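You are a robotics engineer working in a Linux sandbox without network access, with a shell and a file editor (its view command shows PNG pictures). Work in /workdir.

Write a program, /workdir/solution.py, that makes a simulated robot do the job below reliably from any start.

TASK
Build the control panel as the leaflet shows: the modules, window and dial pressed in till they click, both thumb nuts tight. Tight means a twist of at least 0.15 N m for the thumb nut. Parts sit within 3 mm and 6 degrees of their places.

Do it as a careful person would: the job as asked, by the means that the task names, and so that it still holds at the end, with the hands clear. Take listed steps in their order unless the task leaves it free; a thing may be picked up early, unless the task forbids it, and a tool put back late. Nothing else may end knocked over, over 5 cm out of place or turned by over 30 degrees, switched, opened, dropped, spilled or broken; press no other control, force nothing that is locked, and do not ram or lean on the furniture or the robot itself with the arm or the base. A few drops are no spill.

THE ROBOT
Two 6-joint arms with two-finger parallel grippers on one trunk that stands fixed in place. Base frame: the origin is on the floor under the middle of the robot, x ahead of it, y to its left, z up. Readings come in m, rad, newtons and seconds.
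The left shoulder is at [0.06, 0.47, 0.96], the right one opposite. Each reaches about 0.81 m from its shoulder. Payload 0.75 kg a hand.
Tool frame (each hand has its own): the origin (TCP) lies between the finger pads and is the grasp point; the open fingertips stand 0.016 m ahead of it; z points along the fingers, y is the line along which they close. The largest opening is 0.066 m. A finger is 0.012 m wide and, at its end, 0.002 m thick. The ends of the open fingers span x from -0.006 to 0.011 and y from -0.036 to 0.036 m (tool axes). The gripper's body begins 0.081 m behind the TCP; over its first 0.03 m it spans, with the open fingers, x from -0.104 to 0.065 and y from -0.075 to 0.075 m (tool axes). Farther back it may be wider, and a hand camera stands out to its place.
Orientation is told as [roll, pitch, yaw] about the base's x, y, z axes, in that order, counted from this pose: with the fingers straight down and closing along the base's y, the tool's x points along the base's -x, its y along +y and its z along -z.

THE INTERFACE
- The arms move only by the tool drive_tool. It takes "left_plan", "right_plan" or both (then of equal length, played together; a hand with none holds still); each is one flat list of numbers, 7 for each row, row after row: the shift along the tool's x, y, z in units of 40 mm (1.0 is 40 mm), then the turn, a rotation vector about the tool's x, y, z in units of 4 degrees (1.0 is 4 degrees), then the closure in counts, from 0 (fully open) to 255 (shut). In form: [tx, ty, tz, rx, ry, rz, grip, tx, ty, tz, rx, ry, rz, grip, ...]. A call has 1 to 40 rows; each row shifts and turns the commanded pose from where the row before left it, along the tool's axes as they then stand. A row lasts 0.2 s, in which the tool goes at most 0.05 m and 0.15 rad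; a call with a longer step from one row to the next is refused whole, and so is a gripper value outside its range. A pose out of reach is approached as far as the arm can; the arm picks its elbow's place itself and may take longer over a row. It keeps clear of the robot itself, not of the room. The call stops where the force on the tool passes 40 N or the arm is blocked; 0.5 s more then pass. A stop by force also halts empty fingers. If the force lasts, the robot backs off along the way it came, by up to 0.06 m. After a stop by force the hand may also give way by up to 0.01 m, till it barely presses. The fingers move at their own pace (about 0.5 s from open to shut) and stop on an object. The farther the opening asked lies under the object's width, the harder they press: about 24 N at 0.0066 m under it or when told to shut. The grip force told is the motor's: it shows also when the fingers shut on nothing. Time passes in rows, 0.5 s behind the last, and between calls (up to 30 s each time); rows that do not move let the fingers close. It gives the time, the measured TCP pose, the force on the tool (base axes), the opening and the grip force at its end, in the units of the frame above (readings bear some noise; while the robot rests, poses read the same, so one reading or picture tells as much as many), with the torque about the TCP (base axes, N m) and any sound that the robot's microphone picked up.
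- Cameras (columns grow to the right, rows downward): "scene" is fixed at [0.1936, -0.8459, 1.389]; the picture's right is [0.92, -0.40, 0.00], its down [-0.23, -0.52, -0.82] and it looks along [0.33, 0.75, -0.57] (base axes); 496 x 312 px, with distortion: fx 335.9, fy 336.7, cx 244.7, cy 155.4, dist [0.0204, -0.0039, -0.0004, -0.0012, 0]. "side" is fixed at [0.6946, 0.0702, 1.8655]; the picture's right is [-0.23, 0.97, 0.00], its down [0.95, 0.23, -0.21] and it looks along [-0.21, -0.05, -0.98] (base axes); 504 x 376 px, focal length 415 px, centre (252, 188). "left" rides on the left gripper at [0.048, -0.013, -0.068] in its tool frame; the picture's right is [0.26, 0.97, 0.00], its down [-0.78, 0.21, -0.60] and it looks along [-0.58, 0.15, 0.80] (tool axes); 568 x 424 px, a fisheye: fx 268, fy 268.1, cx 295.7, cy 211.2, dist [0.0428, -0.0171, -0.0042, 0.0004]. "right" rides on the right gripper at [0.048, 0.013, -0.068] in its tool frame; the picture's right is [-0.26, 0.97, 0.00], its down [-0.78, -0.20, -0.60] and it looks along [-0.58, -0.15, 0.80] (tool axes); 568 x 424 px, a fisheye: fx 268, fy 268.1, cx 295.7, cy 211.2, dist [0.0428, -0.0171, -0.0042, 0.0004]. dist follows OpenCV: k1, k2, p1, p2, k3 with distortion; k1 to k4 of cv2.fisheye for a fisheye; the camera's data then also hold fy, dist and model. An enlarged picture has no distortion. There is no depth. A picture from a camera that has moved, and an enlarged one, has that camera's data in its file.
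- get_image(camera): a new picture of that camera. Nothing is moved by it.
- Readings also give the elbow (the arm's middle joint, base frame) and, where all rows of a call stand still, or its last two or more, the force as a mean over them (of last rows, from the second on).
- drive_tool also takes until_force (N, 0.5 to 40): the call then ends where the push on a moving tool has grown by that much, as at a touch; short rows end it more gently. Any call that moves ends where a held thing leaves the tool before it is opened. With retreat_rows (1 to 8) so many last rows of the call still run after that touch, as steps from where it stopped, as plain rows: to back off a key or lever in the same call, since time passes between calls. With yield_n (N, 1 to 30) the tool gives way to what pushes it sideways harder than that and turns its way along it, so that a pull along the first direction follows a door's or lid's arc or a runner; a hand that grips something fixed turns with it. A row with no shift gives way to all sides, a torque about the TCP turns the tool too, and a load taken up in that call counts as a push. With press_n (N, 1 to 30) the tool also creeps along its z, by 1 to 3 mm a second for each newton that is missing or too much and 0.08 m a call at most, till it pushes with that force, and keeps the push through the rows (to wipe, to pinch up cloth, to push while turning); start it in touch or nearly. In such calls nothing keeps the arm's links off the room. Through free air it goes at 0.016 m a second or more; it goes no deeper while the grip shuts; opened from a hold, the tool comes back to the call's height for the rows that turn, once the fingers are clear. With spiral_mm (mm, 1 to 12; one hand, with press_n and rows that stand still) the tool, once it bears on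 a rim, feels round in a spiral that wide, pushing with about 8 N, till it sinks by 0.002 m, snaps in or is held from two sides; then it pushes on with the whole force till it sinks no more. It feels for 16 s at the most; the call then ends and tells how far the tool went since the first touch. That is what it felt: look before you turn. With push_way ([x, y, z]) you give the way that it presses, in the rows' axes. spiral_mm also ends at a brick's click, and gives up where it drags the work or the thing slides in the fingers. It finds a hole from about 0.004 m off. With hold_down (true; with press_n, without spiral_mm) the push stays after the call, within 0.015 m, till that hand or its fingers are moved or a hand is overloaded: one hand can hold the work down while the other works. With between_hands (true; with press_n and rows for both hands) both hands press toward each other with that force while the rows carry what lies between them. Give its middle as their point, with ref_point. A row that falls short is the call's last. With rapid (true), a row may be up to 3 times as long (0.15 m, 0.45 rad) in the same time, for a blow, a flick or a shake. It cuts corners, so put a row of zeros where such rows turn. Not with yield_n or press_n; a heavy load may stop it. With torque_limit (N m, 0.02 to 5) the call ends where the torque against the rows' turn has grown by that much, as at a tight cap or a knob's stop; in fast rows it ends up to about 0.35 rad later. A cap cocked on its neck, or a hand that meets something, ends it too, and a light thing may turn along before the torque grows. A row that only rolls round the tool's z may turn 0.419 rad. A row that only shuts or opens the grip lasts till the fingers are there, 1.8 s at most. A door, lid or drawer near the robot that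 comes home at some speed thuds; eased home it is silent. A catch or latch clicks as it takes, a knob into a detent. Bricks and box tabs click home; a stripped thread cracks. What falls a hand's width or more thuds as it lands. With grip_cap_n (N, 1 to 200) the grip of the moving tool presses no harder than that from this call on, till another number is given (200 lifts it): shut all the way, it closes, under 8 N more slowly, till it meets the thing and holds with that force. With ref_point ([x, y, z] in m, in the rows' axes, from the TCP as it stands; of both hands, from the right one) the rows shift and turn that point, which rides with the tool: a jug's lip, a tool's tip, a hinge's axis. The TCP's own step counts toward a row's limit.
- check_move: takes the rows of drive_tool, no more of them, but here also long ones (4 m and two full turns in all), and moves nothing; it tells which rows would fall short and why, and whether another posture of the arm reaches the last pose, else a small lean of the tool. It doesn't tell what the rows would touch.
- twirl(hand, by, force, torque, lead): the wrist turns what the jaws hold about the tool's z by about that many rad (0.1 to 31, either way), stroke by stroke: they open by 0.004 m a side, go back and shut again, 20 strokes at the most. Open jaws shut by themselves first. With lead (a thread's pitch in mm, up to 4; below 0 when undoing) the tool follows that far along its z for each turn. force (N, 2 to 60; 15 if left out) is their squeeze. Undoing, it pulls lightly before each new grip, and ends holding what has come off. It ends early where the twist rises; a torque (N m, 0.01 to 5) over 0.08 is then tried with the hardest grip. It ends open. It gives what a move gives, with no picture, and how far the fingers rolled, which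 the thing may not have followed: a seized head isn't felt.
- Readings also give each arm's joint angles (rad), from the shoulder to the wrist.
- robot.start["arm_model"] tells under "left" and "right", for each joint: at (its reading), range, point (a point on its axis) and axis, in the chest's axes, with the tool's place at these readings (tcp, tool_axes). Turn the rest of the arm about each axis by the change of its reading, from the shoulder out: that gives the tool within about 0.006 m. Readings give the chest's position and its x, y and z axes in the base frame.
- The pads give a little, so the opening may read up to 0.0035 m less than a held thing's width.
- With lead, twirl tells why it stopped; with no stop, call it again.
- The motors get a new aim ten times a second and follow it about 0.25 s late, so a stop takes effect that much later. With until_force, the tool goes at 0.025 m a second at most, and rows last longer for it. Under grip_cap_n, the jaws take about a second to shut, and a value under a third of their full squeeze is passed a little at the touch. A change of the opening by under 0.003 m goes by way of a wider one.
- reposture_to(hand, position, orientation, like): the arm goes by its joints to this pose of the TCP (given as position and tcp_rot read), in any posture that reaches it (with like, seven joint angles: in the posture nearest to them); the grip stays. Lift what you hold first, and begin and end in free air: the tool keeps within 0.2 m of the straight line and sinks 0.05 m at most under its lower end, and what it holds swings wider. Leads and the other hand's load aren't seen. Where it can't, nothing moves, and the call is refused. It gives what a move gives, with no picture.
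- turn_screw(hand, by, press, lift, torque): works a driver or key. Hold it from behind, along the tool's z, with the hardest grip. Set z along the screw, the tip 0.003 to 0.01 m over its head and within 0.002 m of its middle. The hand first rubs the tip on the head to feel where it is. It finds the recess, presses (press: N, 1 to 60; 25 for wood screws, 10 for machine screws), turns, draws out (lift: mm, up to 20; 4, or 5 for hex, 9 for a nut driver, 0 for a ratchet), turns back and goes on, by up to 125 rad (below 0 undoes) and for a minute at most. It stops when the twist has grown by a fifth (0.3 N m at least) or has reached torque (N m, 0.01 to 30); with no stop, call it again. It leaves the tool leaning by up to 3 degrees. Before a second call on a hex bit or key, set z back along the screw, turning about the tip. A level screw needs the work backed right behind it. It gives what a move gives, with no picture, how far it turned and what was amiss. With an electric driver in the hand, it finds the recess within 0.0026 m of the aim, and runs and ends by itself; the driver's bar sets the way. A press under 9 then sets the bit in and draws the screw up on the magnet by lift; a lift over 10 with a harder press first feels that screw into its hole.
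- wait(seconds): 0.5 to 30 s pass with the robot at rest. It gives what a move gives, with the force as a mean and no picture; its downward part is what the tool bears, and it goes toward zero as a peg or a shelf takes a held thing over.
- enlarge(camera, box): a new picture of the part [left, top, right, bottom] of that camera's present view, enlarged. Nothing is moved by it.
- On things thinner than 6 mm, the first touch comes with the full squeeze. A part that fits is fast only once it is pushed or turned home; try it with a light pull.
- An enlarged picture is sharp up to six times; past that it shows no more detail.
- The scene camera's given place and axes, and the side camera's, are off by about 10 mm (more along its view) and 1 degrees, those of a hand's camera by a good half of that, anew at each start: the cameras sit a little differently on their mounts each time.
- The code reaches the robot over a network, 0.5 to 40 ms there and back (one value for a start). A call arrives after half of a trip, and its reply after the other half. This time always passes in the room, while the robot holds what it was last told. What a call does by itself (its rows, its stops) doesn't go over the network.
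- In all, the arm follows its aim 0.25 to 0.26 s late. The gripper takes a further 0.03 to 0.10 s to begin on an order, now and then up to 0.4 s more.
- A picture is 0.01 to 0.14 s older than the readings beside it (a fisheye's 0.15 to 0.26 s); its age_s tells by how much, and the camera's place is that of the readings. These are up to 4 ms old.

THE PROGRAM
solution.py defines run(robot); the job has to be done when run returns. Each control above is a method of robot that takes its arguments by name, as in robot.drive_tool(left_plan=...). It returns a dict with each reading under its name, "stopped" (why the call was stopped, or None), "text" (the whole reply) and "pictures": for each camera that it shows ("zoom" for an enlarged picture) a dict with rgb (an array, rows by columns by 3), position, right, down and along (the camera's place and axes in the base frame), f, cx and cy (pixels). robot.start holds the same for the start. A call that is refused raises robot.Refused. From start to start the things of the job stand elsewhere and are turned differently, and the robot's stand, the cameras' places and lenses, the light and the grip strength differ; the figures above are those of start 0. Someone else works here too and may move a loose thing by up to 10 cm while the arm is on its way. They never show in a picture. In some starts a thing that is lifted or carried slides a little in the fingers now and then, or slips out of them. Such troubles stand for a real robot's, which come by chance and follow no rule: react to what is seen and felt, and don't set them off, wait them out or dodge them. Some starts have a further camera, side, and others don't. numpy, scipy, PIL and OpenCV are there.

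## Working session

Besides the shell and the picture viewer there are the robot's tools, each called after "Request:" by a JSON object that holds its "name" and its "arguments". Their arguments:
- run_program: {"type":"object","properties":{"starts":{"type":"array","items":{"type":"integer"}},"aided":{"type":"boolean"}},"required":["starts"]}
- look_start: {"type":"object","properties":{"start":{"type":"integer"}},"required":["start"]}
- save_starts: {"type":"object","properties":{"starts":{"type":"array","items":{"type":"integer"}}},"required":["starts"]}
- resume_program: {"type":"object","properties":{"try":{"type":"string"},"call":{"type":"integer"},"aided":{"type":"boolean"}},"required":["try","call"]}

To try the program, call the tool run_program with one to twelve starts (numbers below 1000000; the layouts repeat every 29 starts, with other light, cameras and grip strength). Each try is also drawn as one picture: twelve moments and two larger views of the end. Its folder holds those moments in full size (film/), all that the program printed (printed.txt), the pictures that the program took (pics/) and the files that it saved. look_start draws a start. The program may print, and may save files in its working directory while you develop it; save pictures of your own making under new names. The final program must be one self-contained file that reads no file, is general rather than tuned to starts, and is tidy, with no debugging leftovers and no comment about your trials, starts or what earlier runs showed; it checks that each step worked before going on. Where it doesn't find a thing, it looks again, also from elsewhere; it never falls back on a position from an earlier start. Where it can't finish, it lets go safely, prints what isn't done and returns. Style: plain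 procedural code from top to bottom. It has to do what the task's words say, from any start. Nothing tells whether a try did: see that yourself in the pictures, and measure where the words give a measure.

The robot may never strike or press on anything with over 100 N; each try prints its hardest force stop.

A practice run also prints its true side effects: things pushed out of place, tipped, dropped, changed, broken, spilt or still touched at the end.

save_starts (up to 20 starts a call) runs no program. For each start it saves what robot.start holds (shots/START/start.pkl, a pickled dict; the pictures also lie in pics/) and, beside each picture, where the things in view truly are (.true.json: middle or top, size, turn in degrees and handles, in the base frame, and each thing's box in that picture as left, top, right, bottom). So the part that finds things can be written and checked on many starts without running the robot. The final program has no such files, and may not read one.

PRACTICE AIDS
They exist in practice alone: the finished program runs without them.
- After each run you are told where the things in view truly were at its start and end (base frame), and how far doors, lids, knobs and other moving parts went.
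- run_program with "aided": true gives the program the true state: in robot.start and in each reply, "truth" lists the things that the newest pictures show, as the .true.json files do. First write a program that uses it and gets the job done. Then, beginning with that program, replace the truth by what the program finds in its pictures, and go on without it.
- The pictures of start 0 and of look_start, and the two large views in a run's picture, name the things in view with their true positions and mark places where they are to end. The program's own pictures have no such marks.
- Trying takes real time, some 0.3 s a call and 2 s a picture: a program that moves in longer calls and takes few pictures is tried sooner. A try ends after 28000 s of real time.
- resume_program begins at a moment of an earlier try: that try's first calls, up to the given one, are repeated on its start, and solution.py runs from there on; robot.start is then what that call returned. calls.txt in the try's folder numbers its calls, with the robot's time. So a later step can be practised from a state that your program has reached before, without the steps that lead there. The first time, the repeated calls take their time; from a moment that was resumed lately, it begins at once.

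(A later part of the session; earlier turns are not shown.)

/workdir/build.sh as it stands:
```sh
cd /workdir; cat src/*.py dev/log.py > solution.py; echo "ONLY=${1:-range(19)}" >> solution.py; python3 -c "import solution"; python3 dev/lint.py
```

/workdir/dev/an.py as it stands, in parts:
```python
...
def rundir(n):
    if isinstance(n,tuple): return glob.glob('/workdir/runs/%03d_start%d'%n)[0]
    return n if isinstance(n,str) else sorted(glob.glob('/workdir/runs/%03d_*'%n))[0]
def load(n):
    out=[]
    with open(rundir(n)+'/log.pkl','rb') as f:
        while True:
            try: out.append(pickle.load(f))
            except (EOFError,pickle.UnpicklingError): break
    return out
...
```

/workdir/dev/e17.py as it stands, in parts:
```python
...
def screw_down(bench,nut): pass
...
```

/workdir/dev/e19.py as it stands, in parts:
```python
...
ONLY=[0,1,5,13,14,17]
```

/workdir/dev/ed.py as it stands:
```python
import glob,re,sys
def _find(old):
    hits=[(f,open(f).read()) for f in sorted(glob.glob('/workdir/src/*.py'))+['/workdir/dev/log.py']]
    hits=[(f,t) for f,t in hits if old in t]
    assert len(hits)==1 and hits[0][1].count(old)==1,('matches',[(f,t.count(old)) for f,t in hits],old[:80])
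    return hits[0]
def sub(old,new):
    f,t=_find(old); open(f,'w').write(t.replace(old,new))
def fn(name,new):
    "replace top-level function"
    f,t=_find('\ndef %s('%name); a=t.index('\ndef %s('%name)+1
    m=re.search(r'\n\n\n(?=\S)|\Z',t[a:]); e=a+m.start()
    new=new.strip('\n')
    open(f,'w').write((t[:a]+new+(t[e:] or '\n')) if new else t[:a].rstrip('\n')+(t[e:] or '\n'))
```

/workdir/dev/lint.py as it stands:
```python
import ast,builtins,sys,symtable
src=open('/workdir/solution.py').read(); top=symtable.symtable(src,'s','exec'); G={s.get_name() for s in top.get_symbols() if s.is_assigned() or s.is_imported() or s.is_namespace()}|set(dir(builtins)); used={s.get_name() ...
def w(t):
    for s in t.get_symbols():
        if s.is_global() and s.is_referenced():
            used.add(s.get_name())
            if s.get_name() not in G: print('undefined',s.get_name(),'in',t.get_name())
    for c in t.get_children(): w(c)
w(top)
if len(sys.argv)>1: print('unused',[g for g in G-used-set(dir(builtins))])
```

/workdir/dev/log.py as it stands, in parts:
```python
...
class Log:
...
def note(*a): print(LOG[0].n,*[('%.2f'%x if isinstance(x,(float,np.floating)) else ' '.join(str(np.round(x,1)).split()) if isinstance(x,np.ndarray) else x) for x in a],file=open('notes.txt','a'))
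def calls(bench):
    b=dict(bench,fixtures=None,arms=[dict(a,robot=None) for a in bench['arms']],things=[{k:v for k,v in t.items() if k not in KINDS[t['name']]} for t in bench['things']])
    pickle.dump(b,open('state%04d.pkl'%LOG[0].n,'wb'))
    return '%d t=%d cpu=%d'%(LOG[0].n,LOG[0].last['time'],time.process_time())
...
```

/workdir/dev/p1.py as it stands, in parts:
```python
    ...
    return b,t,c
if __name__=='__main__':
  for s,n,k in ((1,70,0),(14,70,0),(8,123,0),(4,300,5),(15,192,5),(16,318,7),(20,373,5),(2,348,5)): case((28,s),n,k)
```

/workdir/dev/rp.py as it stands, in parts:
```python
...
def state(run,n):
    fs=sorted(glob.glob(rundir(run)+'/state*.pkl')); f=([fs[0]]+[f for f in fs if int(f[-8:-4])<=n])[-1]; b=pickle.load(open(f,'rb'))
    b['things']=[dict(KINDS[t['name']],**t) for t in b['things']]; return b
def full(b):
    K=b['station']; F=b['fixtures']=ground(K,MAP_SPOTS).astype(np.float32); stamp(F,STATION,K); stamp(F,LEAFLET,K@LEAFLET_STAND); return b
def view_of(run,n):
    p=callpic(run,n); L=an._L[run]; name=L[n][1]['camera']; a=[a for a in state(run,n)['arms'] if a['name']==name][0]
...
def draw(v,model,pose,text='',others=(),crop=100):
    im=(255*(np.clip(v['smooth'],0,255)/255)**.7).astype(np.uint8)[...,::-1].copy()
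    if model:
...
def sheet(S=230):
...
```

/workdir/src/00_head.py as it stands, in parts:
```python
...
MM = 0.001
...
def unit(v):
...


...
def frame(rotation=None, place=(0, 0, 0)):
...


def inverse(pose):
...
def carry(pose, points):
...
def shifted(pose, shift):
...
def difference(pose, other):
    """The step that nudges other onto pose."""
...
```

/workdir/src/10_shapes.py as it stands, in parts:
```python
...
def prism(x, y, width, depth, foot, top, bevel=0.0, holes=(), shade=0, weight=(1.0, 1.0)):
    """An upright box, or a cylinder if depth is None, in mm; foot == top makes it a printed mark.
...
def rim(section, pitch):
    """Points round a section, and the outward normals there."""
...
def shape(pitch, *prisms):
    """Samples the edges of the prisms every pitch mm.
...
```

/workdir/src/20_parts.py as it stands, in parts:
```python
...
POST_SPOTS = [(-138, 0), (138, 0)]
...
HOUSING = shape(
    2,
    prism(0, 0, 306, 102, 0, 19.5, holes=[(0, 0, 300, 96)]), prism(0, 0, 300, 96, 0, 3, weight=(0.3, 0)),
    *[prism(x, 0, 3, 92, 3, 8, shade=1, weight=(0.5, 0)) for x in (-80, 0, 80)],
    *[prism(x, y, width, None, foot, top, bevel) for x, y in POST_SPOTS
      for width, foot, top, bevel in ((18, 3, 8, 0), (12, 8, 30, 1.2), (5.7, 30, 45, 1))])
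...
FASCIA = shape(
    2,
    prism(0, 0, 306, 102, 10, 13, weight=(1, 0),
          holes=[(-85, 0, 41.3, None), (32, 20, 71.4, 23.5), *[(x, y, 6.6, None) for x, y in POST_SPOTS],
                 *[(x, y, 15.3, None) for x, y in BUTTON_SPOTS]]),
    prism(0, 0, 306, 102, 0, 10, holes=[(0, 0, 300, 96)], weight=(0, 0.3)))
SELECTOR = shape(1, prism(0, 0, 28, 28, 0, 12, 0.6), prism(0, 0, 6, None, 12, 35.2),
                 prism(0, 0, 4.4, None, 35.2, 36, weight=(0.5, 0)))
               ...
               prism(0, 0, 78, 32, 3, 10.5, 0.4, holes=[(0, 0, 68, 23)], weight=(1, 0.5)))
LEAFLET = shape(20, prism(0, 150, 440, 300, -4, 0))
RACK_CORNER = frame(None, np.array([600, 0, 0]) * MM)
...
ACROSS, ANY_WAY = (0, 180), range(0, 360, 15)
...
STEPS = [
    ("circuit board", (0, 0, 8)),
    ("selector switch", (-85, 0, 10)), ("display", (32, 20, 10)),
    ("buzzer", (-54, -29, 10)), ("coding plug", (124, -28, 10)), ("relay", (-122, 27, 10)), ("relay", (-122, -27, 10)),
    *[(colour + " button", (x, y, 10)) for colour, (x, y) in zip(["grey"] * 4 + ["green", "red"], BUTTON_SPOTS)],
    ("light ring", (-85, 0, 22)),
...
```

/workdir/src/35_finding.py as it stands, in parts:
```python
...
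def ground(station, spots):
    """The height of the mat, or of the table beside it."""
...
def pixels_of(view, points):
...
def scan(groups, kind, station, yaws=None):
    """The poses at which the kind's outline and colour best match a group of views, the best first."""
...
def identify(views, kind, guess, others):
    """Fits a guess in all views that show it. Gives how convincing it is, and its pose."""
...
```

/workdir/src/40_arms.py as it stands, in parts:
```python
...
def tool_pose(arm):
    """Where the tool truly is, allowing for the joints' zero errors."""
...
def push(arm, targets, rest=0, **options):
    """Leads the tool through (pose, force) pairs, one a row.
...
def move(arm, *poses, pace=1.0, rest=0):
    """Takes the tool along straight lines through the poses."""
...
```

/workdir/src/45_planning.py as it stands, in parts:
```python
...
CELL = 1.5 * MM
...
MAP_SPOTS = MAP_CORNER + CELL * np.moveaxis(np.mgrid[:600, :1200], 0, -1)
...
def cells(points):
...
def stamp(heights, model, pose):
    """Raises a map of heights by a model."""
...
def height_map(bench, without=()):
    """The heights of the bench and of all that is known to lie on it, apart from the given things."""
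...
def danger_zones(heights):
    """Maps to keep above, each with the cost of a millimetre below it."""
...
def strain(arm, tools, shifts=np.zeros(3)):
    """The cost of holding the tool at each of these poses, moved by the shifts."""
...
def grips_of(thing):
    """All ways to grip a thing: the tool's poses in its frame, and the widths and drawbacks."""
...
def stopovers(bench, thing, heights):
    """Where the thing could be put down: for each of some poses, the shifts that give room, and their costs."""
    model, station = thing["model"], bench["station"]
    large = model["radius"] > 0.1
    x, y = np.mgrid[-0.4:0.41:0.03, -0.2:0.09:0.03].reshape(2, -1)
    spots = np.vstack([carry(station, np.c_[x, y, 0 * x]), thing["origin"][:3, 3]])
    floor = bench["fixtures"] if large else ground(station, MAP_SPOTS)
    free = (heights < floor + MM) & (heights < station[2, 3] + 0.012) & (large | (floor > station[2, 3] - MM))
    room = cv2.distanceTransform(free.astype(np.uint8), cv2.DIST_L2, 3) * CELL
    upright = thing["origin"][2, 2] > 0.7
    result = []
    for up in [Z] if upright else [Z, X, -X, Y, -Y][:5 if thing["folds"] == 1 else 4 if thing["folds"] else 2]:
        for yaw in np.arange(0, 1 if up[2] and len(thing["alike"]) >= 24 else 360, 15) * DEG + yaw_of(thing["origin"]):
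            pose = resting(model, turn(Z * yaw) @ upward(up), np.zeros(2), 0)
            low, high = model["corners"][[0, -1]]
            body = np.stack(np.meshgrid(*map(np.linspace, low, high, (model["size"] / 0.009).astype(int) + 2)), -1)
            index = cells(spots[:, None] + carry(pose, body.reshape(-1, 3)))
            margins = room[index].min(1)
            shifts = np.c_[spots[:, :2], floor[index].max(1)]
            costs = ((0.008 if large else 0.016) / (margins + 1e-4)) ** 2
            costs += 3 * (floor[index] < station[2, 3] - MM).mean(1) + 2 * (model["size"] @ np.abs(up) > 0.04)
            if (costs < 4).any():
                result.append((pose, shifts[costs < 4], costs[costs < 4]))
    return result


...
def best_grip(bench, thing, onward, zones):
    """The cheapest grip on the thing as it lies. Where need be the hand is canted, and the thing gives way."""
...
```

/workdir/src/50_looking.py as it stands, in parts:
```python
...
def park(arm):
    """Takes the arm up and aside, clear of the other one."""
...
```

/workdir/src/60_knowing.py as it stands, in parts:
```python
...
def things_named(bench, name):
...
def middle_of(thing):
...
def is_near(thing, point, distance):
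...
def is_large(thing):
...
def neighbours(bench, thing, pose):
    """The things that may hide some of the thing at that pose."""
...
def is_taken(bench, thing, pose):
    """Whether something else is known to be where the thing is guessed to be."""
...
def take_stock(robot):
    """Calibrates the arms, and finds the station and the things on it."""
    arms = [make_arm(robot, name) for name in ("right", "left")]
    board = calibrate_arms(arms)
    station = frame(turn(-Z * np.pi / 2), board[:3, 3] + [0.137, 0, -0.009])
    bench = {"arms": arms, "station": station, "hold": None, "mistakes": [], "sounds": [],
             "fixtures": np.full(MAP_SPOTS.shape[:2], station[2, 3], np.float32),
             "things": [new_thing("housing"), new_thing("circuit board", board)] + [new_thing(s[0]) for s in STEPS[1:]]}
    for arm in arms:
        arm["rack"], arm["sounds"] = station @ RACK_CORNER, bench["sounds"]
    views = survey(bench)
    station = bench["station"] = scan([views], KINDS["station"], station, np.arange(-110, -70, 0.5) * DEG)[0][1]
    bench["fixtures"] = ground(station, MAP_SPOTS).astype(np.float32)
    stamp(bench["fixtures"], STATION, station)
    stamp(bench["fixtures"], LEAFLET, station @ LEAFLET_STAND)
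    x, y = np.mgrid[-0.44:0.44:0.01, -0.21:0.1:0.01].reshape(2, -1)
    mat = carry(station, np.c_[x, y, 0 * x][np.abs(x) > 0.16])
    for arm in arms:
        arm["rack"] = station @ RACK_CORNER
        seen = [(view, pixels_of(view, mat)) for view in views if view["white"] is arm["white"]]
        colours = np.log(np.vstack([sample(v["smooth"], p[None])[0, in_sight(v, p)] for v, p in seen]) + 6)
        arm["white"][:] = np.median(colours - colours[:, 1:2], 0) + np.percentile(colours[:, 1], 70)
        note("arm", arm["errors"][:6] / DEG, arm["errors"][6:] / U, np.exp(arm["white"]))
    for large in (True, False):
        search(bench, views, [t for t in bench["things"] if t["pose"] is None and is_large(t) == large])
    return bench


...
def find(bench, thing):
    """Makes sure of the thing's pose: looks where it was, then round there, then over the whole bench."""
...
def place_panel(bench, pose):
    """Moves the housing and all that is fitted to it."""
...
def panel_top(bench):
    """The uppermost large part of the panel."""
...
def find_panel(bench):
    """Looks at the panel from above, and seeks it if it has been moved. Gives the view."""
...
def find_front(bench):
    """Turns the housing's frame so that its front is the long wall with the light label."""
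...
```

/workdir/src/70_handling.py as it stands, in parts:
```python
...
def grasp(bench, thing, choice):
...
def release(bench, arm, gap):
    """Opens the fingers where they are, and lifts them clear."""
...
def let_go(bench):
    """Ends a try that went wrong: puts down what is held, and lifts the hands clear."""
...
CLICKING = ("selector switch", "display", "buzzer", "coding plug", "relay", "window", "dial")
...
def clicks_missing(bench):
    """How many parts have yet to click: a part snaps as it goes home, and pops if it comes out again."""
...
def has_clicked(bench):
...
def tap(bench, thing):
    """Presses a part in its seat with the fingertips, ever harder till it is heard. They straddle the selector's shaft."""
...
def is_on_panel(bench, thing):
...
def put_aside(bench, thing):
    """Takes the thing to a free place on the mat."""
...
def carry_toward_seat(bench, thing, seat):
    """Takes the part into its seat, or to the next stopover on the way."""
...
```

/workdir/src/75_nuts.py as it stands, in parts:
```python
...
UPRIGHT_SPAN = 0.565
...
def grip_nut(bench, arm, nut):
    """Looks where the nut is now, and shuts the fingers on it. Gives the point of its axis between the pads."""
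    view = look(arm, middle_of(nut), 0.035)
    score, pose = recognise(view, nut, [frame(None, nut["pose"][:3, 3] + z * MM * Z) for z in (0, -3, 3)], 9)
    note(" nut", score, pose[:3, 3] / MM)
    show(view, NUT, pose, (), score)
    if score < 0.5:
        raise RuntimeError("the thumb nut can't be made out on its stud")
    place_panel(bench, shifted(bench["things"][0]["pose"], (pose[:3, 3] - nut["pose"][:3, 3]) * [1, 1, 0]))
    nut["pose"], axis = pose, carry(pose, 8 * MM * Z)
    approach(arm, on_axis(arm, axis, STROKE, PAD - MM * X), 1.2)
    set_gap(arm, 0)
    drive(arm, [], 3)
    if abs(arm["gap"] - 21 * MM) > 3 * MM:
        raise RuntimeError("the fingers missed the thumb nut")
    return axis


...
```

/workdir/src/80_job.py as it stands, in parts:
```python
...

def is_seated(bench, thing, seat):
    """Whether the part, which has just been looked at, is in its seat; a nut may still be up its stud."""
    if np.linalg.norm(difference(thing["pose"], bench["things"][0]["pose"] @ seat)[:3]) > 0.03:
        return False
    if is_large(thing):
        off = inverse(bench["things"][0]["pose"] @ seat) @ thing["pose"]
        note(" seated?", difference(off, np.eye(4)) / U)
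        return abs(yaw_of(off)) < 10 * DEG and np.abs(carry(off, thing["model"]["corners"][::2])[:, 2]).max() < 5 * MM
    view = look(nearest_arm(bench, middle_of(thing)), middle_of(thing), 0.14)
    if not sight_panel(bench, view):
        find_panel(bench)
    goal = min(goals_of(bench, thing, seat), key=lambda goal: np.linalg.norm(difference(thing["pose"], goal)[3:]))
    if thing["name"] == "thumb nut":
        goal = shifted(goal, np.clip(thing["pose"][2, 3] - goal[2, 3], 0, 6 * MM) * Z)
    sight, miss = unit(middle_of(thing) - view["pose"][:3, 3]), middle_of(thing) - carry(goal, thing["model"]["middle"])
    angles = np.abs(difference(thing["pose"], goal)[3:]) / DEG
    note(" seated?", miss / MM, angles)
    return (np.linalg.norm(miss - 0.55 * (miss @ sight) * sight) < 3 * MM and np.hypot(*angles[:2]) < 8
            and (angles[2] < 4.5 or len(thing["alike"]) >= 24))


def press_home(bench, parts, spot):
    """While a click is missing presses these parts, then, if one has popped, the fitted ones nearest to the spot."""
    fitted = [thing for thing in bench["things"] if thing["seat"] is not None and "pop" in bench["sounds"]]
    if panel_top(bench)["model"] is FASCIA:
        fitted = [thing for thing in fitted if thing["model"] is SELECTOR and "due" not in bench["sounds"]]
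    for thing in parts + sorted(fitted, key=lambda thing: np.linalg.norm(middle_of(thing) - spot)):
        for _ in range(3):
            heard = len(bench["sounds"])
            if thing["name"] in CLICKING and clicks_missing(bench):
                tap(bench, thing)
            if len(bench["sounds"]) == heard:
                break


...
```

```bash
cd /workdir; cat src/00_head.py | sed -n 1,66p; python3 - <<'E'
import re
s=open('/workdir/src/80_job.py').read()
new='''

# ---------------------------------------------------------------- sliding the panel into reach

def dragged(pose, stud, shifts):
    """The panel's poses on the way, as one stud is drawn along by each of the shifts and the far end trails it."""
    lever, ways = pose[:3, :3] @ stud, np.linspace(0, shifts, 20, axis=1)
    off = np.arctan2(np.cross(lever, shifts)[:, 2], shifts @ lever)[:, None]
    yaws = off - 2 * np.arctan(np.tan(off / 2) * np.exp(-np.linalg.norm(ways, axis=2) / 0.31))
    turns = Rotation.from_rotvec(yaws.reshape(-1, 1) * Z).as_matrix().reshape(*yaws.shape, 3, 3)
    poses = np.tile(pose, (*yaws.shape, 1, 1))
    poses[..., :3, :3] = turns @ pose[:3, :3]
    poses[..., :3, 3] += lever + ways - turns @ lever
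    return poses


def nut_on(bench, stud):
    spot = carry(bench["things"][0]["pose"], stud + 42 * MM * Z)
    return next((nut for nut in things_named(bench, "thumb nut") if is_near(nut, spot, 0.012)), None)


def best_slide(bench, stud, places, leeway):
    """The slide by this stud that brings the places best into reach: its gain, its poses, and the parts in its way."""
    pose, station = bench["things"][0]["pose"], bench["station"]
    x, y = np.mgrid[-0.252:0.253:0.009, -0.15:0.031:0.005].reshape(2, -1)
    shifts = np.vstack([np.zeros(3), np.c_[x, y, 0 * x] @ station[:3, :3].T])
    paths = dragged(pose, stud, shifts)
    parts = [thing for thing in bench["things"] if thing["seat"] is None and thing["pose"] is not None and not is_large(thing)]
    middles = (np.reshape([middle_of(part) for part in parts], (-1, 3)) - paths[..., None, :3, 3]) @ paths[..., :3, :3]
    gaps = np.linalg.norm(np.maximum(np.abs(middles[..., :2]) - HOUSING["size"][:2] / 2, 0), axis=-1).min(1)
    in_way = gaps < np.minimum(gaps[0] - MM, [part["model"]["radius"] + 0.01 for part in parts])
    spots = np.vstack([stud, np.array(places) * MM]) @ paths[:, -1, :3, :3].transpose(0, 2, 1) + paths[:, -1, None, :3, 3]
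    spans = np.array([np.linalg.norm((spots - arm["shoulder"])[..., :2], axis=2) for arm in bench["arms"]])
    handle = np.maximum(spans[:, :1, 0], spans[:, :, 0]).min(0)
    costs = ((np.maximum(spans.min(0)[:, 1:] - UPRIGHT_SPAN, 0) / leeway) ** 2).mean(1)
    costs += (paths[:, -1, :3, 0] @ station[:3, 1] / 0.3) ** 4 + np.linalg.norm(shifts, axis=1) / 0.2 + 0.4 * in_way.sum(1)
    costs[1:] += (np.maximum(handle[1:] - 0.66, 0) / 0.03) ** 4
    heights = height_map(bench, [thing for thing in bench["things"] if thing["seat"] is not None or not is_large(thing)])
    room = cv2.distanceTransform((np.abs(heights - station[2, 3]) < MM).astype(np.uint8), cv2.DIST_L2, 3) * CELL
    border = rim(HOUSING["solids"][0]["section"], 4 * MM)[0]
    for i in np.argsort(costs):
        margins = room[cells(border @ paths[i, :, :3, :3].transpose(0, 2, 1) + paths[i, :, None, :3, 3])]
        if (margins >= np.minimum(margins[0] - MM, 6 * MM)).all():
            return {"gain": costs[0] - costs[i], "stud": stud, "path": paths[i],
                    "in way": [part for part, blocking in zip(parts, in_way[i]) if blocking]}


def slide_panel(bench, stud, end):
    """Grips the stud, or the nut that sits loose on it, and slides the panel along by it."""
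    housing, nut = bench["things"][0], nut_on(bench, stud)
    shift = (carry(end, stud) - carry(housing["pose"], stud)) * [1, 1, 0]
    housing["pinches"] = [(stud / MM + 45 * Z, ANY_WAY, 22, 0) if nut else (stud / MM + 40 * Z, ANY_WAY, 6, 0)]
    onward = np.array([strain(arm, shifted(housing["pose"], shift) @ grips_of(housing)[0]) for arm in bench["arms"]])
    choice = best_grip(bench, housing, onward, danger_zones(height_map(bench, [housing, nut])))
    if choice["cost"] >= 80:
        raise RuntimeError("the stud is out of reach")
    arm = choice["arm"]
    note(" slide panel", arm["name"], choice["cost"], stud[0], shift / MM, difference(end, housing["pose"]) / U)
    grasp(bench, housing, choice)
    start = tool_pose(arm)
    try:
        move(arm, shifted(start, shift), pace=0.15)
        for force in (1.5, 3, 4.5, 6):
            miss = (shift - difference(tool_pose(arm), start)[:3]) * [1, 1, 0]
            if np.linalg.norm(miss) > 3 * MM:
                push(arm, [(shifted(start, shift), force * unit(miss))], 2)
    finally:
        shift = difference(tool_pose(arm), start)[:3] * [1, 1, 0]
        place_panel(bench, dragged(housing["pose"], stud, shift[None])[0, -1])
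        if nut:
            nut["pose"] = shifted(nut["pose"], shift)
        release(bench, arm, choice["gap"])
    find_panel(bench)
    note(" slid panel", shift / MM, difference(end, housing["pose"]) / U)


def bring_into_reach(bench, places, leeway):
    """Slides the panel till these places on it are handy, after clearing its way."""
    studs = [np.array([x, y, 0]) * MM for x, y in POST_SPOTS]
    studs = [stud for stud in studs if not nut_on(bench, stud) or nut_on(bench, stud)["seat"] is None]
    for _ in range(5 if studs else 0):
        slide = max((best_slide(bench, stud, places, leeway) for stud in studs), key=lambda slide: slide["gain"])
        if slide["gain"] < 0.15:
            break
        bench["lane"] = slide["path"]
        for part in slide["in way"]:
            find(bench, part)
            put_aside(bench, part)
        if not slide["in way"]:
            slide_panel(bench, slide["stud"], slide["path"][-1])
    bench["lane"] = []


# ---------------------------------------------------------------- the job

'''
i=s.index('def is_seated'); j=s.index('def press_home')
tail='''def press_home(bench, thing):
    """Presses the part while a click is missing, and again as long as that makes a sound."""
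    for _ in range(3):
        heard = len(bench["sounds"])
        if thing["name"] in CLICKING and clicks_missing(bench):
            tap(bench, thing)
        if len(bench["sounds"]) == heard:
            break


def mend_pops(bench, spot):
    """If a fitted part has been heard to pop out, presses the ones that lie open, the nearest to the spot first."""
    covered = panel_top(bench)["model"] is FASCIA
    fitted = [thing for thing in bench["things"] if thing["seat"] is not None and (thing["model"] is SELECTOR or not covered)]
    for thing in sorted(fitted, key=lambda thing: np.linalg.norm(middle_of(thing) - spot)) * 2:
        try:
            press_home(bench, thing)
        except RuntimeError as trouble:
            recover(bench, trouble)


def is_done(bench, thing, seat):
    """Looks for the part, and if it is in its seat, makes it fast. Tells whether that has come about."""
    name, sounds, spot = thing["name"], bench["sounds"], carry(bench["things"][0]["pose"], seat[:3, 3])
    if has_clicked(bench) or name == "dial" and "snap" in sounds:
        return True
    find(bench, thing)
    if name == "dial" and sounds:
        # The selector switch can't be pressed home through the dial.
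        if is_on_panel(bench, thing):
            put_aside(bench, thing)
        mend_pops(bench, spot)
        sounds.clear()
        find(bench, thing)
    if not is_seated(bench, thing, seat):
        return False
    if name == "thumb nut":
        screw_down(bench, thing)
    elif name == "dial":
        tap(bench, thing)
    else:
        press_home(bench, thing)
    return name not in CLICKING or "snap" in sounds


def recover(bench, trouble):
    note("TROUBLE", str(trouble)[:150])
    with suppress(RuntimeError):
        let_go(bench)
        if "panel" in str(trouble):
            find_panel(bench)


def fit_part(bench, number):
    """Does one step of the leaflet, looking and trying again till it is done."""
    name, place = STEPS[number]
    seat = frame(None, np.array(place) * MM)
    spot = carry(bench["things"][0]["pose"], seat[:3, 3])
    loose = [thing for thing in things_named(bench, name) if thing["seat"] is None]
    thing = min(loose, key=lambda t: 9 if t["pose"] is None else np.linalg.norm(middle_of(t) - spot))
    bench["sounds"][:] = ["due"] * (name in CLICKING and name != "dial")
    for attempt in range(12):
        try:
            note("STEP", number, name, attempt, "call", calls(bench))
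            if name == "thumb nut":
                bring_into_reach(bench, [place], 0.015)
            elif number == 1 or 0 < number < 15 and attempt > 2:
                bring_into_reach(bench, [place for _, place in STEPS[number:]], 0.07)
            if is_done(bench, thing, seat):
                break
            if name != "dial" or not bench["sounds"]:
                carry_toward_seat(bench, thing, seat)
        except RuntimeError as trouble:
            recover(bench, trouble)
    else:
        raise LookupError(f"the {name} doesn't get into its seat")
    thing["seat"] = seat
    place_panel(bench, panel_top(bench)["pose"] @ inverse(panel_top(bench)["seat"]))
    if name not in ("dial", "window"):
        mend_pops(bench, spot)
    note("DONE", name, bench["sounds"])


def run(robot):
    robot = Log(robot)
    bench = take_stock(robot)
    find_front(bench)
    for number in ONLY:
        try:
            fit_part(bench, number)
        except LookupError as trouble:
            note("GIVE UP", trouble)
            if number == 0 or robot.last["time"] > 1900:
                break
    for arm in bench["arms"]:
        park(arm)
'''
open('/workdir/src/80_job.py','w').write(new+s[i:j]+tail)
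E
cd dev; python3 - <<'E'
from ed import *
sub('''"mistakes": [], "sounds": [],''','''"mistakes": [], "sounds": [], "lane": [],''')
sub('''    floor = bench["fixtures"] if large else ground(station, MAP_SPOTS)
''','''    floor, heights = bench["fixtures"] if large else ground(station, MAP_SPOTS), heights.copy()
    for pose in bench["lane"]:
        stamp(heights, LANE, pose)
''')
sub('''LEAFLET = shape(''','''LANE = shape(20, prism(0, 0, 326, 122, 0, 20))
LEAFLET = shape(''')
sub('''    nut["pose"], axis = pose, carry(pose, 8 * MM * Z)
''','''    nut["pose"] = shifted(pose, max(0, bench["things"][0]["pose"][2, 3] + 33 * MM - pose[2, 3]) * Z)
    axis = middle_of(nut)
''')
E
cd ..; sh build.sh; cat src/35_finding.py
```

```text
"""Builds the control panel of the leaflet with two arms and their hand cameras."""
import re
from contextlib import suppress

import cv2
import numpy as np
from scipy import ndimage
from scipy.optimize import least_squares
from scipy.spatial.transform import Rotation

MM = 0.001
DEG = np.pi / 180
X, Y, Z = np.eye(3)


# ---------------------------------------------------------------- poses

def unit(v):
    return v / (np.linalg.norm(v, axis=-1, keepdims=True) + 1e-12)


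def turn(vector):
    return cv2.Rodrigues(np.asarray(vector, float))[0]


def turn_vector(rotation):
    return Rotation.from_matrix(rotation).as_rotvec()


def frame(rotation=None, place=(0, 0, 0)):
    pose = np.eye(4)
    if rotation is not None:
        pose[:3, :3] = rotation
    pose[:3, 3] = place
    return pose


def inverse(pose):
    return frame(pose[:3, :3].T, -pose[:3, :3].T @ pose[:3, 3])


def carry(pose, points):
    return points @ pose[:3, :3].T + pose[:3, 3]


def nudged(pose, step):
    """The pose shifted by step[:3] and turned about its origin by step[3:], in the outer axes."""
    return frame(turn(step[3:]) @ pose[:3, :3], pose[:3, 3] + step[:3])


def shifted(pose, shift):
    return frame(pose[:3, :3], pose[:3, 3] + shift)


def difference(pose, other):
    """The step that nudges other onto pose."""
    return np.r_[pose[:3, 3] - other[:3, 3], turn_vector(pose[:3, :3] @ other[:3, :3].T)]


def yaw_of(pose):
    return np.arctan2(pose[1, 0], pose[0, 0])


def spread(shift, angle):
    """Covariance of a step, from standard deviations in mm and degrees, for all axes or for each."""
    return np.diag(np.r_[np.ones(3) * shift * MM, np.ones(3) * angle * DEG] ** 2)


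# ---------------------------------------------------------------- finding things

# How much wider a colour's bounds are under the hand.
IN_SHADOW = np.array([[-0.12, 0.08], [-0.16, 0.08], [-2.5, 0.5]])


def ground(station, spots):
    """The height of the mat, or of the table beside it."""
    x, y = np.moveaxis((spots[..., :2] - station[:2, 3]) @ station[:2, :2], -1, 0)
    low = STATION["corners"][0]
    return station[2, 3] + low[2] * ((np.abs(x) > -low[0]) | (y < low[1]))


def pixels_of(view, points):
    return project(view, carry(inverse(view["pose"]), points))


def has_colour(view, colours, bounds):
    """How well the colours lie within the bounds, from 0 to 1."""
    red, green, blue = np.moveaxis(np.log(colours + 6) - view["white"], -1, 0)
    shades = np.stack([red - green, blue - green, green], -1)
    outside = np.maximum(bounds[:, 0] - shades, shades - bounds[:, 1]) / [0.03, 0.03, 0.3]
    return np.clip(0.5 - outside.max(-1), 0, 1)


def upward(axis):
    """The least turn that brings the axis upright."""
    about = np.cross(axis, Z) + 1e-9 * X
    return turn(about / np.linalg.norm(about) * np.arccos(np.clip(axis[2], -1, 1)))


def resting(model, rotation, spot, height):
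    """The pose of a model so turned, with its middle over the spot and its lowest point at the height."""
    return frame(rotation, [*(spot[:2] - rotation[:2] @ model["middle"]), height - (model["skin"] @ rotation[2]).min()])


def level_maps(views, bounds, spots, heights):
    """The edges' doubled directions and the colour's match, as the views show them at these heights."""
    total, count = np.zeros((*heights.shape, 3), np.float32), np.full(heights.shape, 1e-6, np.float32)
    for view in views:
        pixels = pixels_of(view, np.dstack([spots, heights]))
        image = cv2.GaussianBlur(sample(view["smooth"], pixels), (0, 0), 0.5)
        seen = in_sight(view, pixels.reshape(-1, 2)).reshape(heights.shape)
        total += np.dstack([directions(image, view["noise"]), has_colour(view, image, bounds)]) * seen[..., None]
        count += seen
    return total / count[..., None]


def field_of(view):
    """The lower and upper corner of the stretch of bench that the view shows well."""
    half = 0.35 * min(view["free"].shape) / view["f"] * np.linalg.norm(view["target"] - view["pose"][:3, 3])
    return view["target"][:2] + [[-half], [half]]


def templates(model, pose, cell, yaws):
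    """The model's outline and patch, seen from above, as kernels for level_maps; one set for each yaw."""
    half = int(model["radius"] / cell) + 5
    line = outline({"pose": frame(np.diag([1, -1, -1]), 5 * Z), "f": 5 / cell, "centre": 0}, model, pose, clip=False)
    places = line["pixels"] @ [1, -1j]
    wanted = (line["normals"] @ [1, -1j]) ** 2 * line["weight"] / line["weight"].sum()
    window = np.dstack(np.meshgrid(*[np.arange(-half, half + 1) * cell] * 2))
    inside = np.isfinite(top_heights(model, pose, window.reshape(-1, 2))).reshape(window.shape[:2])
    border = ndimage.binary_dilation(inside, iterations=4) & ~inside
    patch = (0.4 * inside / inside.sum() - 0.15 * border / border.sum()).astype(np.float32)
    kernels = []
    for yaw in yaws:
        turned, edges = np.round(places * np.exp(1j * yaw)), np.zeros(patch.shape, np.complex64)
        np.add.at(edges, (half + turned.imag.astype(int), half + turned.real.astype(int)), wanted * np.exp(2j * yaw))
        turning = cv2.getRotationMatrix2D((half, half), -yaw / DEG, 1)
        kernels.append((edges.real.copy(), edges.imag.copy(), cv2.warpAffine(patch, turning, patch.shape)))
    return np.median(carry(pose, line["points"])[:, 2]), kernels


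def scan(groups, kind, station, yaws=None):
    """The poses at which the kind's outline and colour best match a group of views, the best first."""
    model, found = kind["model"], []
    cell, foot = np.clip(model["radius"] / 18, MM, 2 * MM), model["corners"][0, 2]
    for up in kind["ups"]:
        folds = kind["folds"] if up[2] else 1 if model is SELECTOR else 2
        turns = np.arange(0, 2 * np.pi / folds, 2.5 * cell / model["radius"]) if folds else np.zeros(1)
        turns = turns if yaws is None else yaws
        level, kernels = templates(model, resting(model, upward(up), np.zeros(2), foot), cell, turns)
        for views in groups:
            corners = np.vstack([field_of(view) for view in views])
            spots = np.dstack(np.meshgrid(*[np.arange(*ends, cell) for ends in zip(corners.min(0), corners.max(0))]))
            floor = ground(station, spots)
            maps = cv2.split(level_maps(views, kind["colour"], spots, cv2.blur(floor, (31, 31)) + level))
            if cv2.blur(maps[2], (7, 7)).max() < 0.4:
                continue
            best, best_yaw = np.full(floor.shape, -1, np.float32), np.zeros(floor.shape)
            for yaw, kernel in zip(turns, kernels):
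                score = sum(cv2.filter2D(m, -1, k, borderType=cv2.BORDER_CONSTANT) for m, k in zip(maps, kernel))
                best_yaw[score > best] = yaw
                best = np.maximum(best, score)
            for i, j in np.argwhere((best == cv2.dilate(best, np.ones((11, 11)))) & (best > 0.35)):
                pose = resting(model, turn(Z * best_yaw[i, j]) @ upward(up), spots[i, j], floor[i, j] + foot)
                found.append((best[i, j] + 0.05 * up[2], pose))
    return sorted(found, key=lambda f: -f[0])


def colour_share(view, kind, pose, leeway=0.0):
    """How much of the thing's side that faces the camera has its colour."""
    model = kind["model"]
    eye = carry(inverse(pose), view["pose"][:3, 3])
    ways = unit(model["middle"] + 0.7 * (model["skin"] - model["middle"]) - eye)
    lengths = first_hit(model, np.broadcast_to(eye, ways.shape), ways)
    pixels = pixels_of(view, carry(pose, eye + ways[np.isfinite(lengths)]))
    pixels = pixels[in_sight(view, pixels)]
    return has_colour(view, sample(view["smooth"], pixels[None]), kind["colour"] + leeway).mean() if len(pixels) else 0.0


def identify(views, kind, guess, others):
    """Fits a guess in all views that show it. Gives how convincing it is, and its pose."""
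    model = kind["model"]
    middle = carry(guess, model["middle"][None])
    results = []
    for view in views:
        if in_sight(view, pixels_of(view, middle))[0]:
            pose = slide(view, model, guess, 0.005 * view["f"] / np.linalg.norm(middle - view["pose"][:3, 3]), 1, others)[1]
            found = fit(view, model, pose, spread(2, 8), others, 8)
            if found["share"]:
                results.append((found["share"] + 0.6 * colour_share(view, kind, found["pose"]), found["pose"]))
    if not results:
        return 0.0, guess
    return np.mean([score for score, _ in results]), max(results, key=lambda r: r[0])[1]


def orientations(kind, step):
    """The ways in which a thing can lie, with its tilt in steps of so many degrees."""
    folds = kind["folds"]
    for tilt in np.arange(0, 91 if kind["reversible"] or len(kind["ups"]) == 1 else 181, step) * DEG:
        on_end = abs(np.sin(tilt)) < 0.01
        sides = [0] if on_end or not folds else np.arange(0, 359 / folds, step / np.sin(tilt)) * DEG
        yaws = np.arange(0, 359 / (folds or 359) if on_end else 359, 6 if kind["model"]["radius"] > 0.03 else 10) * DEG
        for side in sides:
            for yaw in yaws:
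                yield turn(Z * yaw) @ turn(-Y * tilt) @ turn(-Z * side)


def reoriented(model, pose, rotation):
    """The pose with another rotation and the same middle."""
    return frame(rotation, carry(pose, model["middle"]) - rotation @ model["middle"])


def likeliness(pose):
    """A little for standing upright, and much against standing on its head."""
    return 0.02 * pose[2, 2] - 0.15 * (pose[2, 2] < -0.8)


def with_mark(view, pose):
    """The dial's pose turned so that its y points to the red mark."""
    yaws = np.arange(0, 360) * DEG
    spots = np.array([8.5, 11, 14, 17, 19.5])[:, None, None] * np.c_[-np.sin(yaws), np.cos(yaws), 0 * yaws] + 20.2 * Z
    red, green, blue = np.log(sample(view["smooth"], pixels_of(view, carry(pose, spots * MM))) + 20).mean(0).T
    redness = ndimage.gaussian_filter1d(red - green, 4, mode="wrap")
    note(" mark", np.ptp(redness), redness.argmax())
    return pose @ frame(turn(Z * yaws[redness.argmax()])) if np.ptp(redness) > 0.04 else pose


def recognise(view, kind, guesses, shift, others=(), doubt=spread(4, 8)):
    """The best of the guesses, each free to be shift mm off; the first is the one expected.

    Gives how convincing it is, and its pose.
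    """
    model = kind["model"]
    scale = view["f"] / np.linalg.norm(carry(guesses[0], model["middle"]) - view["pose"][:3, 3])
    shrink = int(np.clip(min(model["radius"], 0.025) * scale / 18, 2, 8))
    slid = [slide(view, model, guess, shift * MM * scale, shrink, others) for guess in guesses]
    best = sorted(slid, key=lambda s: -s[0] - likeliness(s[1]))[:10]
    doubt, results = doubt / (1 + (0.4 * MM * scale) ** 2), []
    for pose, favour in [(guesses[0], 0.02), (slid[0][1], 0.02)] + [(pose, 0) for _, pose in best]:
        found = fit(view, model, pose, doubt, others, 3 * shrink + 4)
        found = fit(view, model, found["pose"], doubt, others, 8)
        score = found["share"] * min(1.0, 0.5 + 2.5 * colour_share(view, kind, found["pose"], IN_SHADOW))
        results.append((score + favour + likeliness(found["pose"]), score, found["pose"]))
    _, score, pose = max(results, key=lambda r: r[0])
    return score, with_mark(view, pose) if model is DIAL else pose
```

```bash
cd /workdir; python3 - <<'E'
import sys,glob,collections
sys.path.insert(0,'dev'); from an import load
C=collections.Counter(); H=collections.Counter()
for d in sorted(glob.glob('runs/029_*')):
    for n,kw,r,t in load(d):
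        C[n,'heard' in r]+=1
        if r.get('heard'): H[str(r['heard'])]+=1
print(C,H)
E
grep -n "GIVE UP" runs/029_*/notes.txt | cut -c6-100; cat dev/rp.py
```

```text
Counter({('drive_tool', False): 9539, ('enlarge', False): 2752, ('get_image', False): 764, ('reposture_to', False): 111, ('drive_tool', True): 101, ('start', False): 12}) Counter({'snap': 80, 'pop': 17, 'snap, pop': 4})
029_start1/notes.txt:347:479 GIVE UP the buzzer doesn't get into its seat
029_start1/notes.txt:860:1184 GIVE UP the window isn't found
029_start10/notes.txt:212:338 GIVE UP the buzzer isn't found
029_start14/notes.txt:388:524 GIVE UP the relay doesn't get into its seat
029_start14/notes.txt:924:1168 GIVE UP the dial doesn't get into its seat
029_start14/notes.txt:1087:1601 GIVE UP the window isn't found
029_start18/notes.txt:343:484 GIVE UP the selector switch doesn't get into its seat
029_start18/notes.txt:715:911 GIVE UP the light ring doesn't get into its seat
029_start18/notes.txt:861:1121 GIVE UP the dial isn't found
029_start19/notes.txt:732:949 GIVE UP the thumb nut doesn't get into its seat
029_start19/notes.txt:929:1146 GIVE UP the dial doesn't get into its seat
029_start4/notes.txt:133:266 GIVE UP the display isn't found
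029_start4/notes.txt:584:854 GIVE UP the relay doesn't get into its seat
029_start4/notes.txt:785:1166 GIVE UP the thumb nut doesn't get into its seat
# replay helpers: from rp import * ; view(run,n), state(run,n), draw(), sheet()
import sys; sys.path.insert(0,'/workdir/dev')
import an,glob,pickle,types
from an import callpic,rundir,load
globals().update(an.lib()); U=np.repeat([MM,DEG],3); np.set_printoptions(precision=1,suppress=True,linewidth=200)
G=fit.__globals__; G['note']=lambda *a:None; G['show']=lambda *a:None; G['U']=U
def state(run,n):
    fs=sorted(glob.glob(rundir(run)+'/state*.pkl')); f=([fs[0]]+[f for f in fs if int(f[-8:-4])<=n])[-1]; b=pickle.load(open(f,'rb'))
    b['things']=[dict(KINDS[t['name']],**t) for t in b['things']]; return b
def full(b):
    K=b['station']; F=b['fixtures']=ground(K,MAP_SPOTS).astype(np.float32); stamp(F,STATION,K); stamp(F,LEAFLET,K@LEAFLET_STAND); return b
def view_of(run,n):
    p=callpic(run,n); L=an._L[run]; name=L[n][1]['camera']; a=[a for a in state(run,n)['arms'] if a['name']==name][0]
    r=[c[2] for c in L[:n] if 'left_position' in c[2]][-1]; a.setdefault('sounds',[]); take_readings(a,r)
    a['robot']=types.SimpleNamespace(enlarge=lambda **k:{'pictures':{'zoom':p}}); v=look(a,[.5,0,.75],.1); v['target']=on_level(v,np.array([v['free'].shape[::-1]])/2,.757)[0]; v['arm']=a; return v
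def shown(run):
    o={}
    with open(rundir(run)+'/shown.pkl','rb') as f:
        while True:
            try: n,k,p,ot,s=pickle.load(f); o[n]=(k,p,[(KINDS[a]['model'],b) for a,b in ot],s)
            except EOFError: return o
IM=[]
def draw(v,model,pose,text='',others=(),crop=100):
    im=(255*(np.clip(v['smooth'],0,255)/255)**.7).astype(np.uint8)[...,::-1].copy()
    if model:
        for u in outline(v,model,pose,others,limit=900)['pixels']: cv2.circle(im,tuple(int(x) for x in np.round(u*16)),12,(255,0,255),-1,cv2.LINE_AA,4)
    h,w=im.shape[:2]; i,j=h*(100-crop)//200,w*(100-crop)//200; IM.append((im[i:h-i,j:w-j],text))
def sheet(S=230):
    ims=[]
    for im,t in IM:
        k=S/max(im.shape[:2]); im=cv2.resize(im,(int(im.shape[1]*k),int(im.shape[0]*k)),interpolation=cv2.INTER_AREA); cv2.putText(im,t,(2,12),0,.45,(0,255,255),1); ims.append(np.pad(im,((0,S-im.shape[0]),(0,S-im.shape[1]),(0,0))))
    c=min(len(ims),1400//S); ims+=[ims[0]*0]*(-len(ims)%c); cv2.imwrite('/workdir/tmp/a.png',np.vstack([np.hstack(ims[i:i+c]) for i in range(0,len(ims),c)]))
```

```bash
cd /workdir; cat > dev/sr.py <<'E'
# initial search results vs truth
from rp import *
import re
def tname(t): return t['name'].replace('push ','').replace(' module','').replace('panel ','').replace('fascia plate','fascia')
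def runs(pat): return [(int(d[5:8]),int(d.split('start')[1])) for d in sorted(glob.glob('runs/'+pat))]
def truth0(run):
    L=load(run); return L[0][2].get('truth')
if __name__=='__main__':
  for run in runs(sys.argv[1]):
    try: b=state(run,0)
    except Exception as e: print(run,'nostate'); continue
    T=truth0(run); out=[]
    for t in b['things']:
        if t['pose'] is None: out.append('-'+t['name']); continue
        C=[u for u in T or [] if tname(u)==t['name']]
        if C:
            d=min(np.linalg.norm((middle_of(t)-u['centre'])[:2]) for u in C)
            if d>.015: out.append('?%s %d'%(t['name'],d*1e3))
    print(run,run[1]%29,out)
E
python3 dev/sr.py '0[23][0189]_*' 2>&1 | grep -v "^(2[01]," | cut -c1-170
```

```text
(28, 1) 1 []
(28, 11) 11 []
(28, 14) 14 ['?fascia 18', '-window']
(28, 15) 15 ['?display 220']
(28, 16) 16 []
(28, 17) 17 []
(28, 2) 2 []
(28, 20) 20 []
(28, 4) 4 ['-window']
(28, 5) 5 []
(28, 8) 8 []
(28, 9) 9 []
(29, 1) 1 []
(29, 10) 10 ['?buzzer 189']
(29, 14) 14 ['?fascia 18', '-window']
(29, 18) 18 []
(29, 19) 19 []
(29, 2) 2 []
(29, 22) 22 []
(29, 23) 23 []
(29, 24) 24 []
(29, 26) 26 ['?display 17', '?buzzer 16', '?grey button 16']
(29, 4) 4 ['?display 285']
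(29, 8) 8 ['?display 457']
(30, 10) 10 ['?buzzer 188']
(30, 12) 12 []
(30, 15) 15 []
(30, 2) 2 []
(30, 22) 22 []
(30, 23) 23 []
(30, 24) 24 []
(30, 26) 26 ['?display 17', '?buzzer 15', '?grey button 17']
(30, 27) 27 []
(30, 3) 3 []
(30, 6) 6 []
(30, 8) 8 []
(31, 31) 2 []
(31, 35) 6 []
(31, 37) 8 ['?display 466']
(31, 39) 10 []
(31, 44) 15 ['?buzzer 256', '?grey button 103']
(31, 51) 22 []
(31, 53) 24 []
(31, 55) 26 ['?display 17', '?buzzer 15', '?grey button 16']
(31, 56) 27 ['?buzzer 828']
```

```bash
cd /workdir; cat > dev/sr2.py <<'E'
from sr import *
import time
def survey_views(run):
    L=load(run); n0=int(sorted(glob.glob(rundir(run)+'/state*.pkl'))[0][-8:-4])
    first=[int(l.split()[0]) for l in open(rundir(run)+'/notes.txt') if ' arm ' in l][0]
    ns=[n for n in range(first+1) if L[n][0]=='enlarge'][-12:]
    return [view_of(run,n) for n in ns]
def explain(run,name):
    b=full(state(run,0)); V=survey_views(run); T=[u for u in truth0(run) if tname(u)==name]; t=things_named(b,name)[0]
    for u in things_named(b,name): u['pose']=None
    S=scan([[v] for v in V],t,b['station']); seen=[]
    for sc,p in S:
        m=carry(p,t['model']['middle'])
        if any(np.linalg.norm(m-o)<.008 for o in seen): continue
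        seen.append(m); d=min(np.linalg.norm((m-u['centre'])[:2]) for u in T)
        if is_taken(b,t,p) and d>.02: continue
        if len(seen)>25: break
        sup,q=identify(V,t,p,neighbours(b,t,p))
        if d<.02 or sc+sup>1.25:
            print(run,name,len(seen),'scan %.2f support %.2f d %d'%(sc,sup,d*1e3),m*1e3,'taken' if is_taken(b,t,p) else '')
            v=min(V,key=lambda v:np.linalg.norm(v['target']-m)); px=pixels_of(v,m[None])[0].astype(int); draw(v,t['model'],q,'%d %.2f+%.2f d%d'%(run[1],sc,sup,d*1e3)); r=int(2.2*t['model']['radius']*v['f']/.29)+10
            IM[-1]=(IM[-1][0][max(px[1]-r,0):px[1]+r,max(px[0]-r,0):px[0]+r],IM[-1][1])
            if not IM[-1][0].size: IM.pop()
if __name__=='__main__':
    for run,name in (((28,15),'display'),((29,4),'display'),((29,8),'display'),((31,37),'display'),((29,10),'buzzer'),((31,44),'buzzer'),((31,44),'grey button'),((31,56),'buzzer')): explain(run,name)
    sheet(175)
E
time python3 dev/sr2.py
```

```text
(28, 15) display 2 scan 0.91 support 1.06 d 171 [263.3  44.  755.6] 
(28, 15) display 3 scan 0.90 support 1.25 d 6 [332.3 195.9 758.6] 
(28, 15) display 4 scan 0.89 support 1.00 d 148 [263.3  70.  755.6] 
(28, 15) display 5 scan 0.89 support 1.09 d 136 [263.3  84.  755.6] 
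(28, 15) display 6 scan 0.88 support 1.27 d 221 [261.3 -10.  755.6] 
(28, 15) display 7 scan 0.87 support 1.21 d 197 [261.3  16.  755.6] 
(28, 15) display 9 scan 0.79 support 0.83 d 126 [266.3  93.9 755.6] 
(28, 15) display 11 scan 0.78 support 0.75 d 115 [266.3 107.9 755.6] 
(28, 15) display 12 scan 0.78 support 0.64 d 299 [263.6 -91.9 755.6] 
(28, 15) display 17 scan 0.73 support 0.63 d 445 [ 266.2 -241.4  755.6] 
(28, 15) display 19 scan 0.73 support 0.78 d 472 [ 266.2 -269.4  755.6] 
(28, 15) display 24 scan 0.71 support 1.04 d 420 [ 263.6 -215.9  755.6] 
(29, 4) display 1 scan 0.92 support 0.84 d 126 [313.2 139.2 754.3] 
(29, 4) display 2 scan 0.88 support 1.25 d 285 [315.7 -53.5 754.3] 
(29, 4) display 3 scan 0.86 support 1.20 d 297 [315.7 -65.5 754.3] 
(29, 4) display 4 scan 0.84 support 0.72 d 182 [313.2  63.2 754.3] 
(29, 4) display 5 scan 0.83 support 0.43 d 161 [313.2  89.2 754.3] 
(29, 4) display 6 scan 0.82 support 1.25 d 6 [407.  214.4 757.3] taken
(29, 4) display 7 scan 0.81 support 0.50 d 202 [313.2  39.2 754.3] 
(29, 4) display 8 scan 0.79 support 0.96 d 394 [ 317.7 -167.5  754.3] 
(29, 8) display 2 scan 0.86 support 0.92 d 560 [ 318.6 -161.4  751. ] 
(29, 8) display 3 scan 0.84 support 1.25 d 10 [397.2 392.5 754. ] 
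(29, 8) display 4 scan 0.82 support 0.67 d 265 [319.3 141.7 751. ] 
(29, 8) display 5 scan 0.79 support 1.12 d 456 [316.6 -55.4 751. ] 
(29, 8) display 6 scan 0.79 support 0.69 d 315 [319.3  89.7 751. ] 
(29, 8) display 11 scan 0.73 support 0.76 d 342 [319.3  61.7 751. ] 
(29, 8) display 14 scan 0.72 support 0.76 d 359 [319.3  43.7 751. ] 
(29, 8) display 16 scan 0.71 support 0.72 d 170 [407.2 562.5 751. ] 
(29, 8) display 22 scan 0.68 support 0.84 d 15 [396.7 381.7 760. ] 
(29, 8) display 24 scan 0.67 support 0.85 d 173 [377.2 562.5 751. ] 
(31, 37) display 2 scan 0.88 support 0.75 d 261 [320.5 146.  752.3] 
(31, 37) display 3 scan 0.87 support 0.77 d 312 [320.5  92.  752.3] 
(31, 37) display 4 scan 0.86 support 0.74 d 281 [320.5 124.  752.3] 
(31, 37) display 5 scan 0.84 support 0.90 d 562 [ 319.6 -163.2  752.3] 
(31, 37) display 6 scan 0.81 support 1.15 d 465 [319.6 -65.2 752.3] 
(31, 37) display 7 scan 0.79 support 1.29 d 6 [402.2 394.4 755.3] 
(31, 37) display 19 scan 0.70 support 0.69 d 152 [316.7 269.5 752.3] 
(31, 37) display 21 scan 0.70 support 0.74 d 163 [318.7 255.5 752.3] 
(29, 10) buzzer 1 scan 0.97 support 0.96 d 189 [528.3 276.8 756.4] 
(29, 10) buzzer 4 scan 0.87 support 0.89 d 4 [411.1 430.5 746.9] 
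(29, 10) buzzer 7 scan 0.84 support 0.86 d 299 [583.3 180.8 756.4] 
(29, 10) buzzer 10 scan 0.82 support 0.88 d 224 [581.3 277.8 756.4] 
(29, 10) buzzer 11 scan 0.81 support 0.82 d 260 [582.3 229.8 756.4] 
(29, 10) buzzer 14 scan 0.80 support 0.65 d 484 [320.2 -46.  746.9] 
(29, 10) buzzer 15 scan 0.79 support 0.51 d 506 [320.2 -69.  746.9] 
(29, 10) buzzer 16 scan 0.79 support 0.73 d 639 [ 319.1 -203.1  746.9] 
(29, 10) buzzer 17 scan 0.78 support 0.62 d 617 [ 319.1 -181.1  746.9] 
(29, 10) buzzer 18 scan 0.77 support 0.92 d 428 [305.7  14.6 746.9] 
(29, 10) buzzer 19 scan 0.77 support 0.72 d 407 [304.7  36.6 746.9] 
(29, 10) buzzer 20 scan 0.76 support 0.60 d 780 [ 323.5 -345.8  746.9] 
(29, 10) buzzer 21 scan 0.76 support 0.92 d 399 [304.7  44.6 746.9] 
(31, 44) buzzer 1 scan 1.01 support 1.06 d 6 [288.9  63.9 756.7] taken
(31, 44) buzzer 2 scan 0.95 support 0.93 d 236 [477.9 217.2 756.7] 
(31, 44) buzzer 11 scan 0.84 support 0.83 d 256 [530.9 168.2 756.7] 
(31, 44) buzzer 19 scan 0.77 support 0.85 d 279 [530.9 217.2 756.7] 
(31, 44) buzzer 20 scan 0.77 support 0.66 d 249 [ 448.9 -129.1  756.2] 
(31, 44) buzzer 22 scan 0.76 support 0.70 d 195 [449.9 -52.1 756.2] 
(31, 44) buzzer 23 scan 0.75 support 1.10 d 92 [259.9 -18.1 747.2] 
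(31, 44) buzzer 24 scan 0.75 support 0.93 d 71 [260.9   3.9 747.2] 
(31, 44) grey button 1 scan 1.16 support 1.37 d 4 [438.5 266.1 764.2] 
(31, 44) grey button 2 scan 1.13 support 1.30 d 8 [575.   26.  764.2] 
(31, 44) grey button 3 scan 1.13 support 1.27 d 6 [378.5 102.1 764.2] 
(31, 44) grey button 4 scan 1.06 support 1.15 d 104 [288.9  58.9 764.2] 
(31, 44) grey button 11 scan 0.91 support 0.52 d 89 [471.  112.  764.2] 
(31, 44) grey button 12 scan 0.90 support 0.62 d 65 [475.9 215.2 764.2] 
(31, 44) grey button 15 scan 0.89 support 0.56 d 102 [526.9 214.2 764.2] 
(31, 44) grey button 20 scan 0.88 support 1.25 d 9 [598.  -94.  764.2] 
(31, 44) grey button 21 scan 0.88 support 0.50 d 98 [521.  112.  764.2] 
(31, 44) grey button 25 scan 0.85 support 0.56 d 103 [465.5 168.1 764.2] 
(31, 56) buzzer 7 scan 0.88 support 1.37 d 2 [472.6 237.  757.3] 
(31, 56) buzzer 10 scan 0.85 support 0.94 d 90 [548.6 290.  757.3] 
real	0m35.179s
user	0m35.305s
sys	0m0.496s
```

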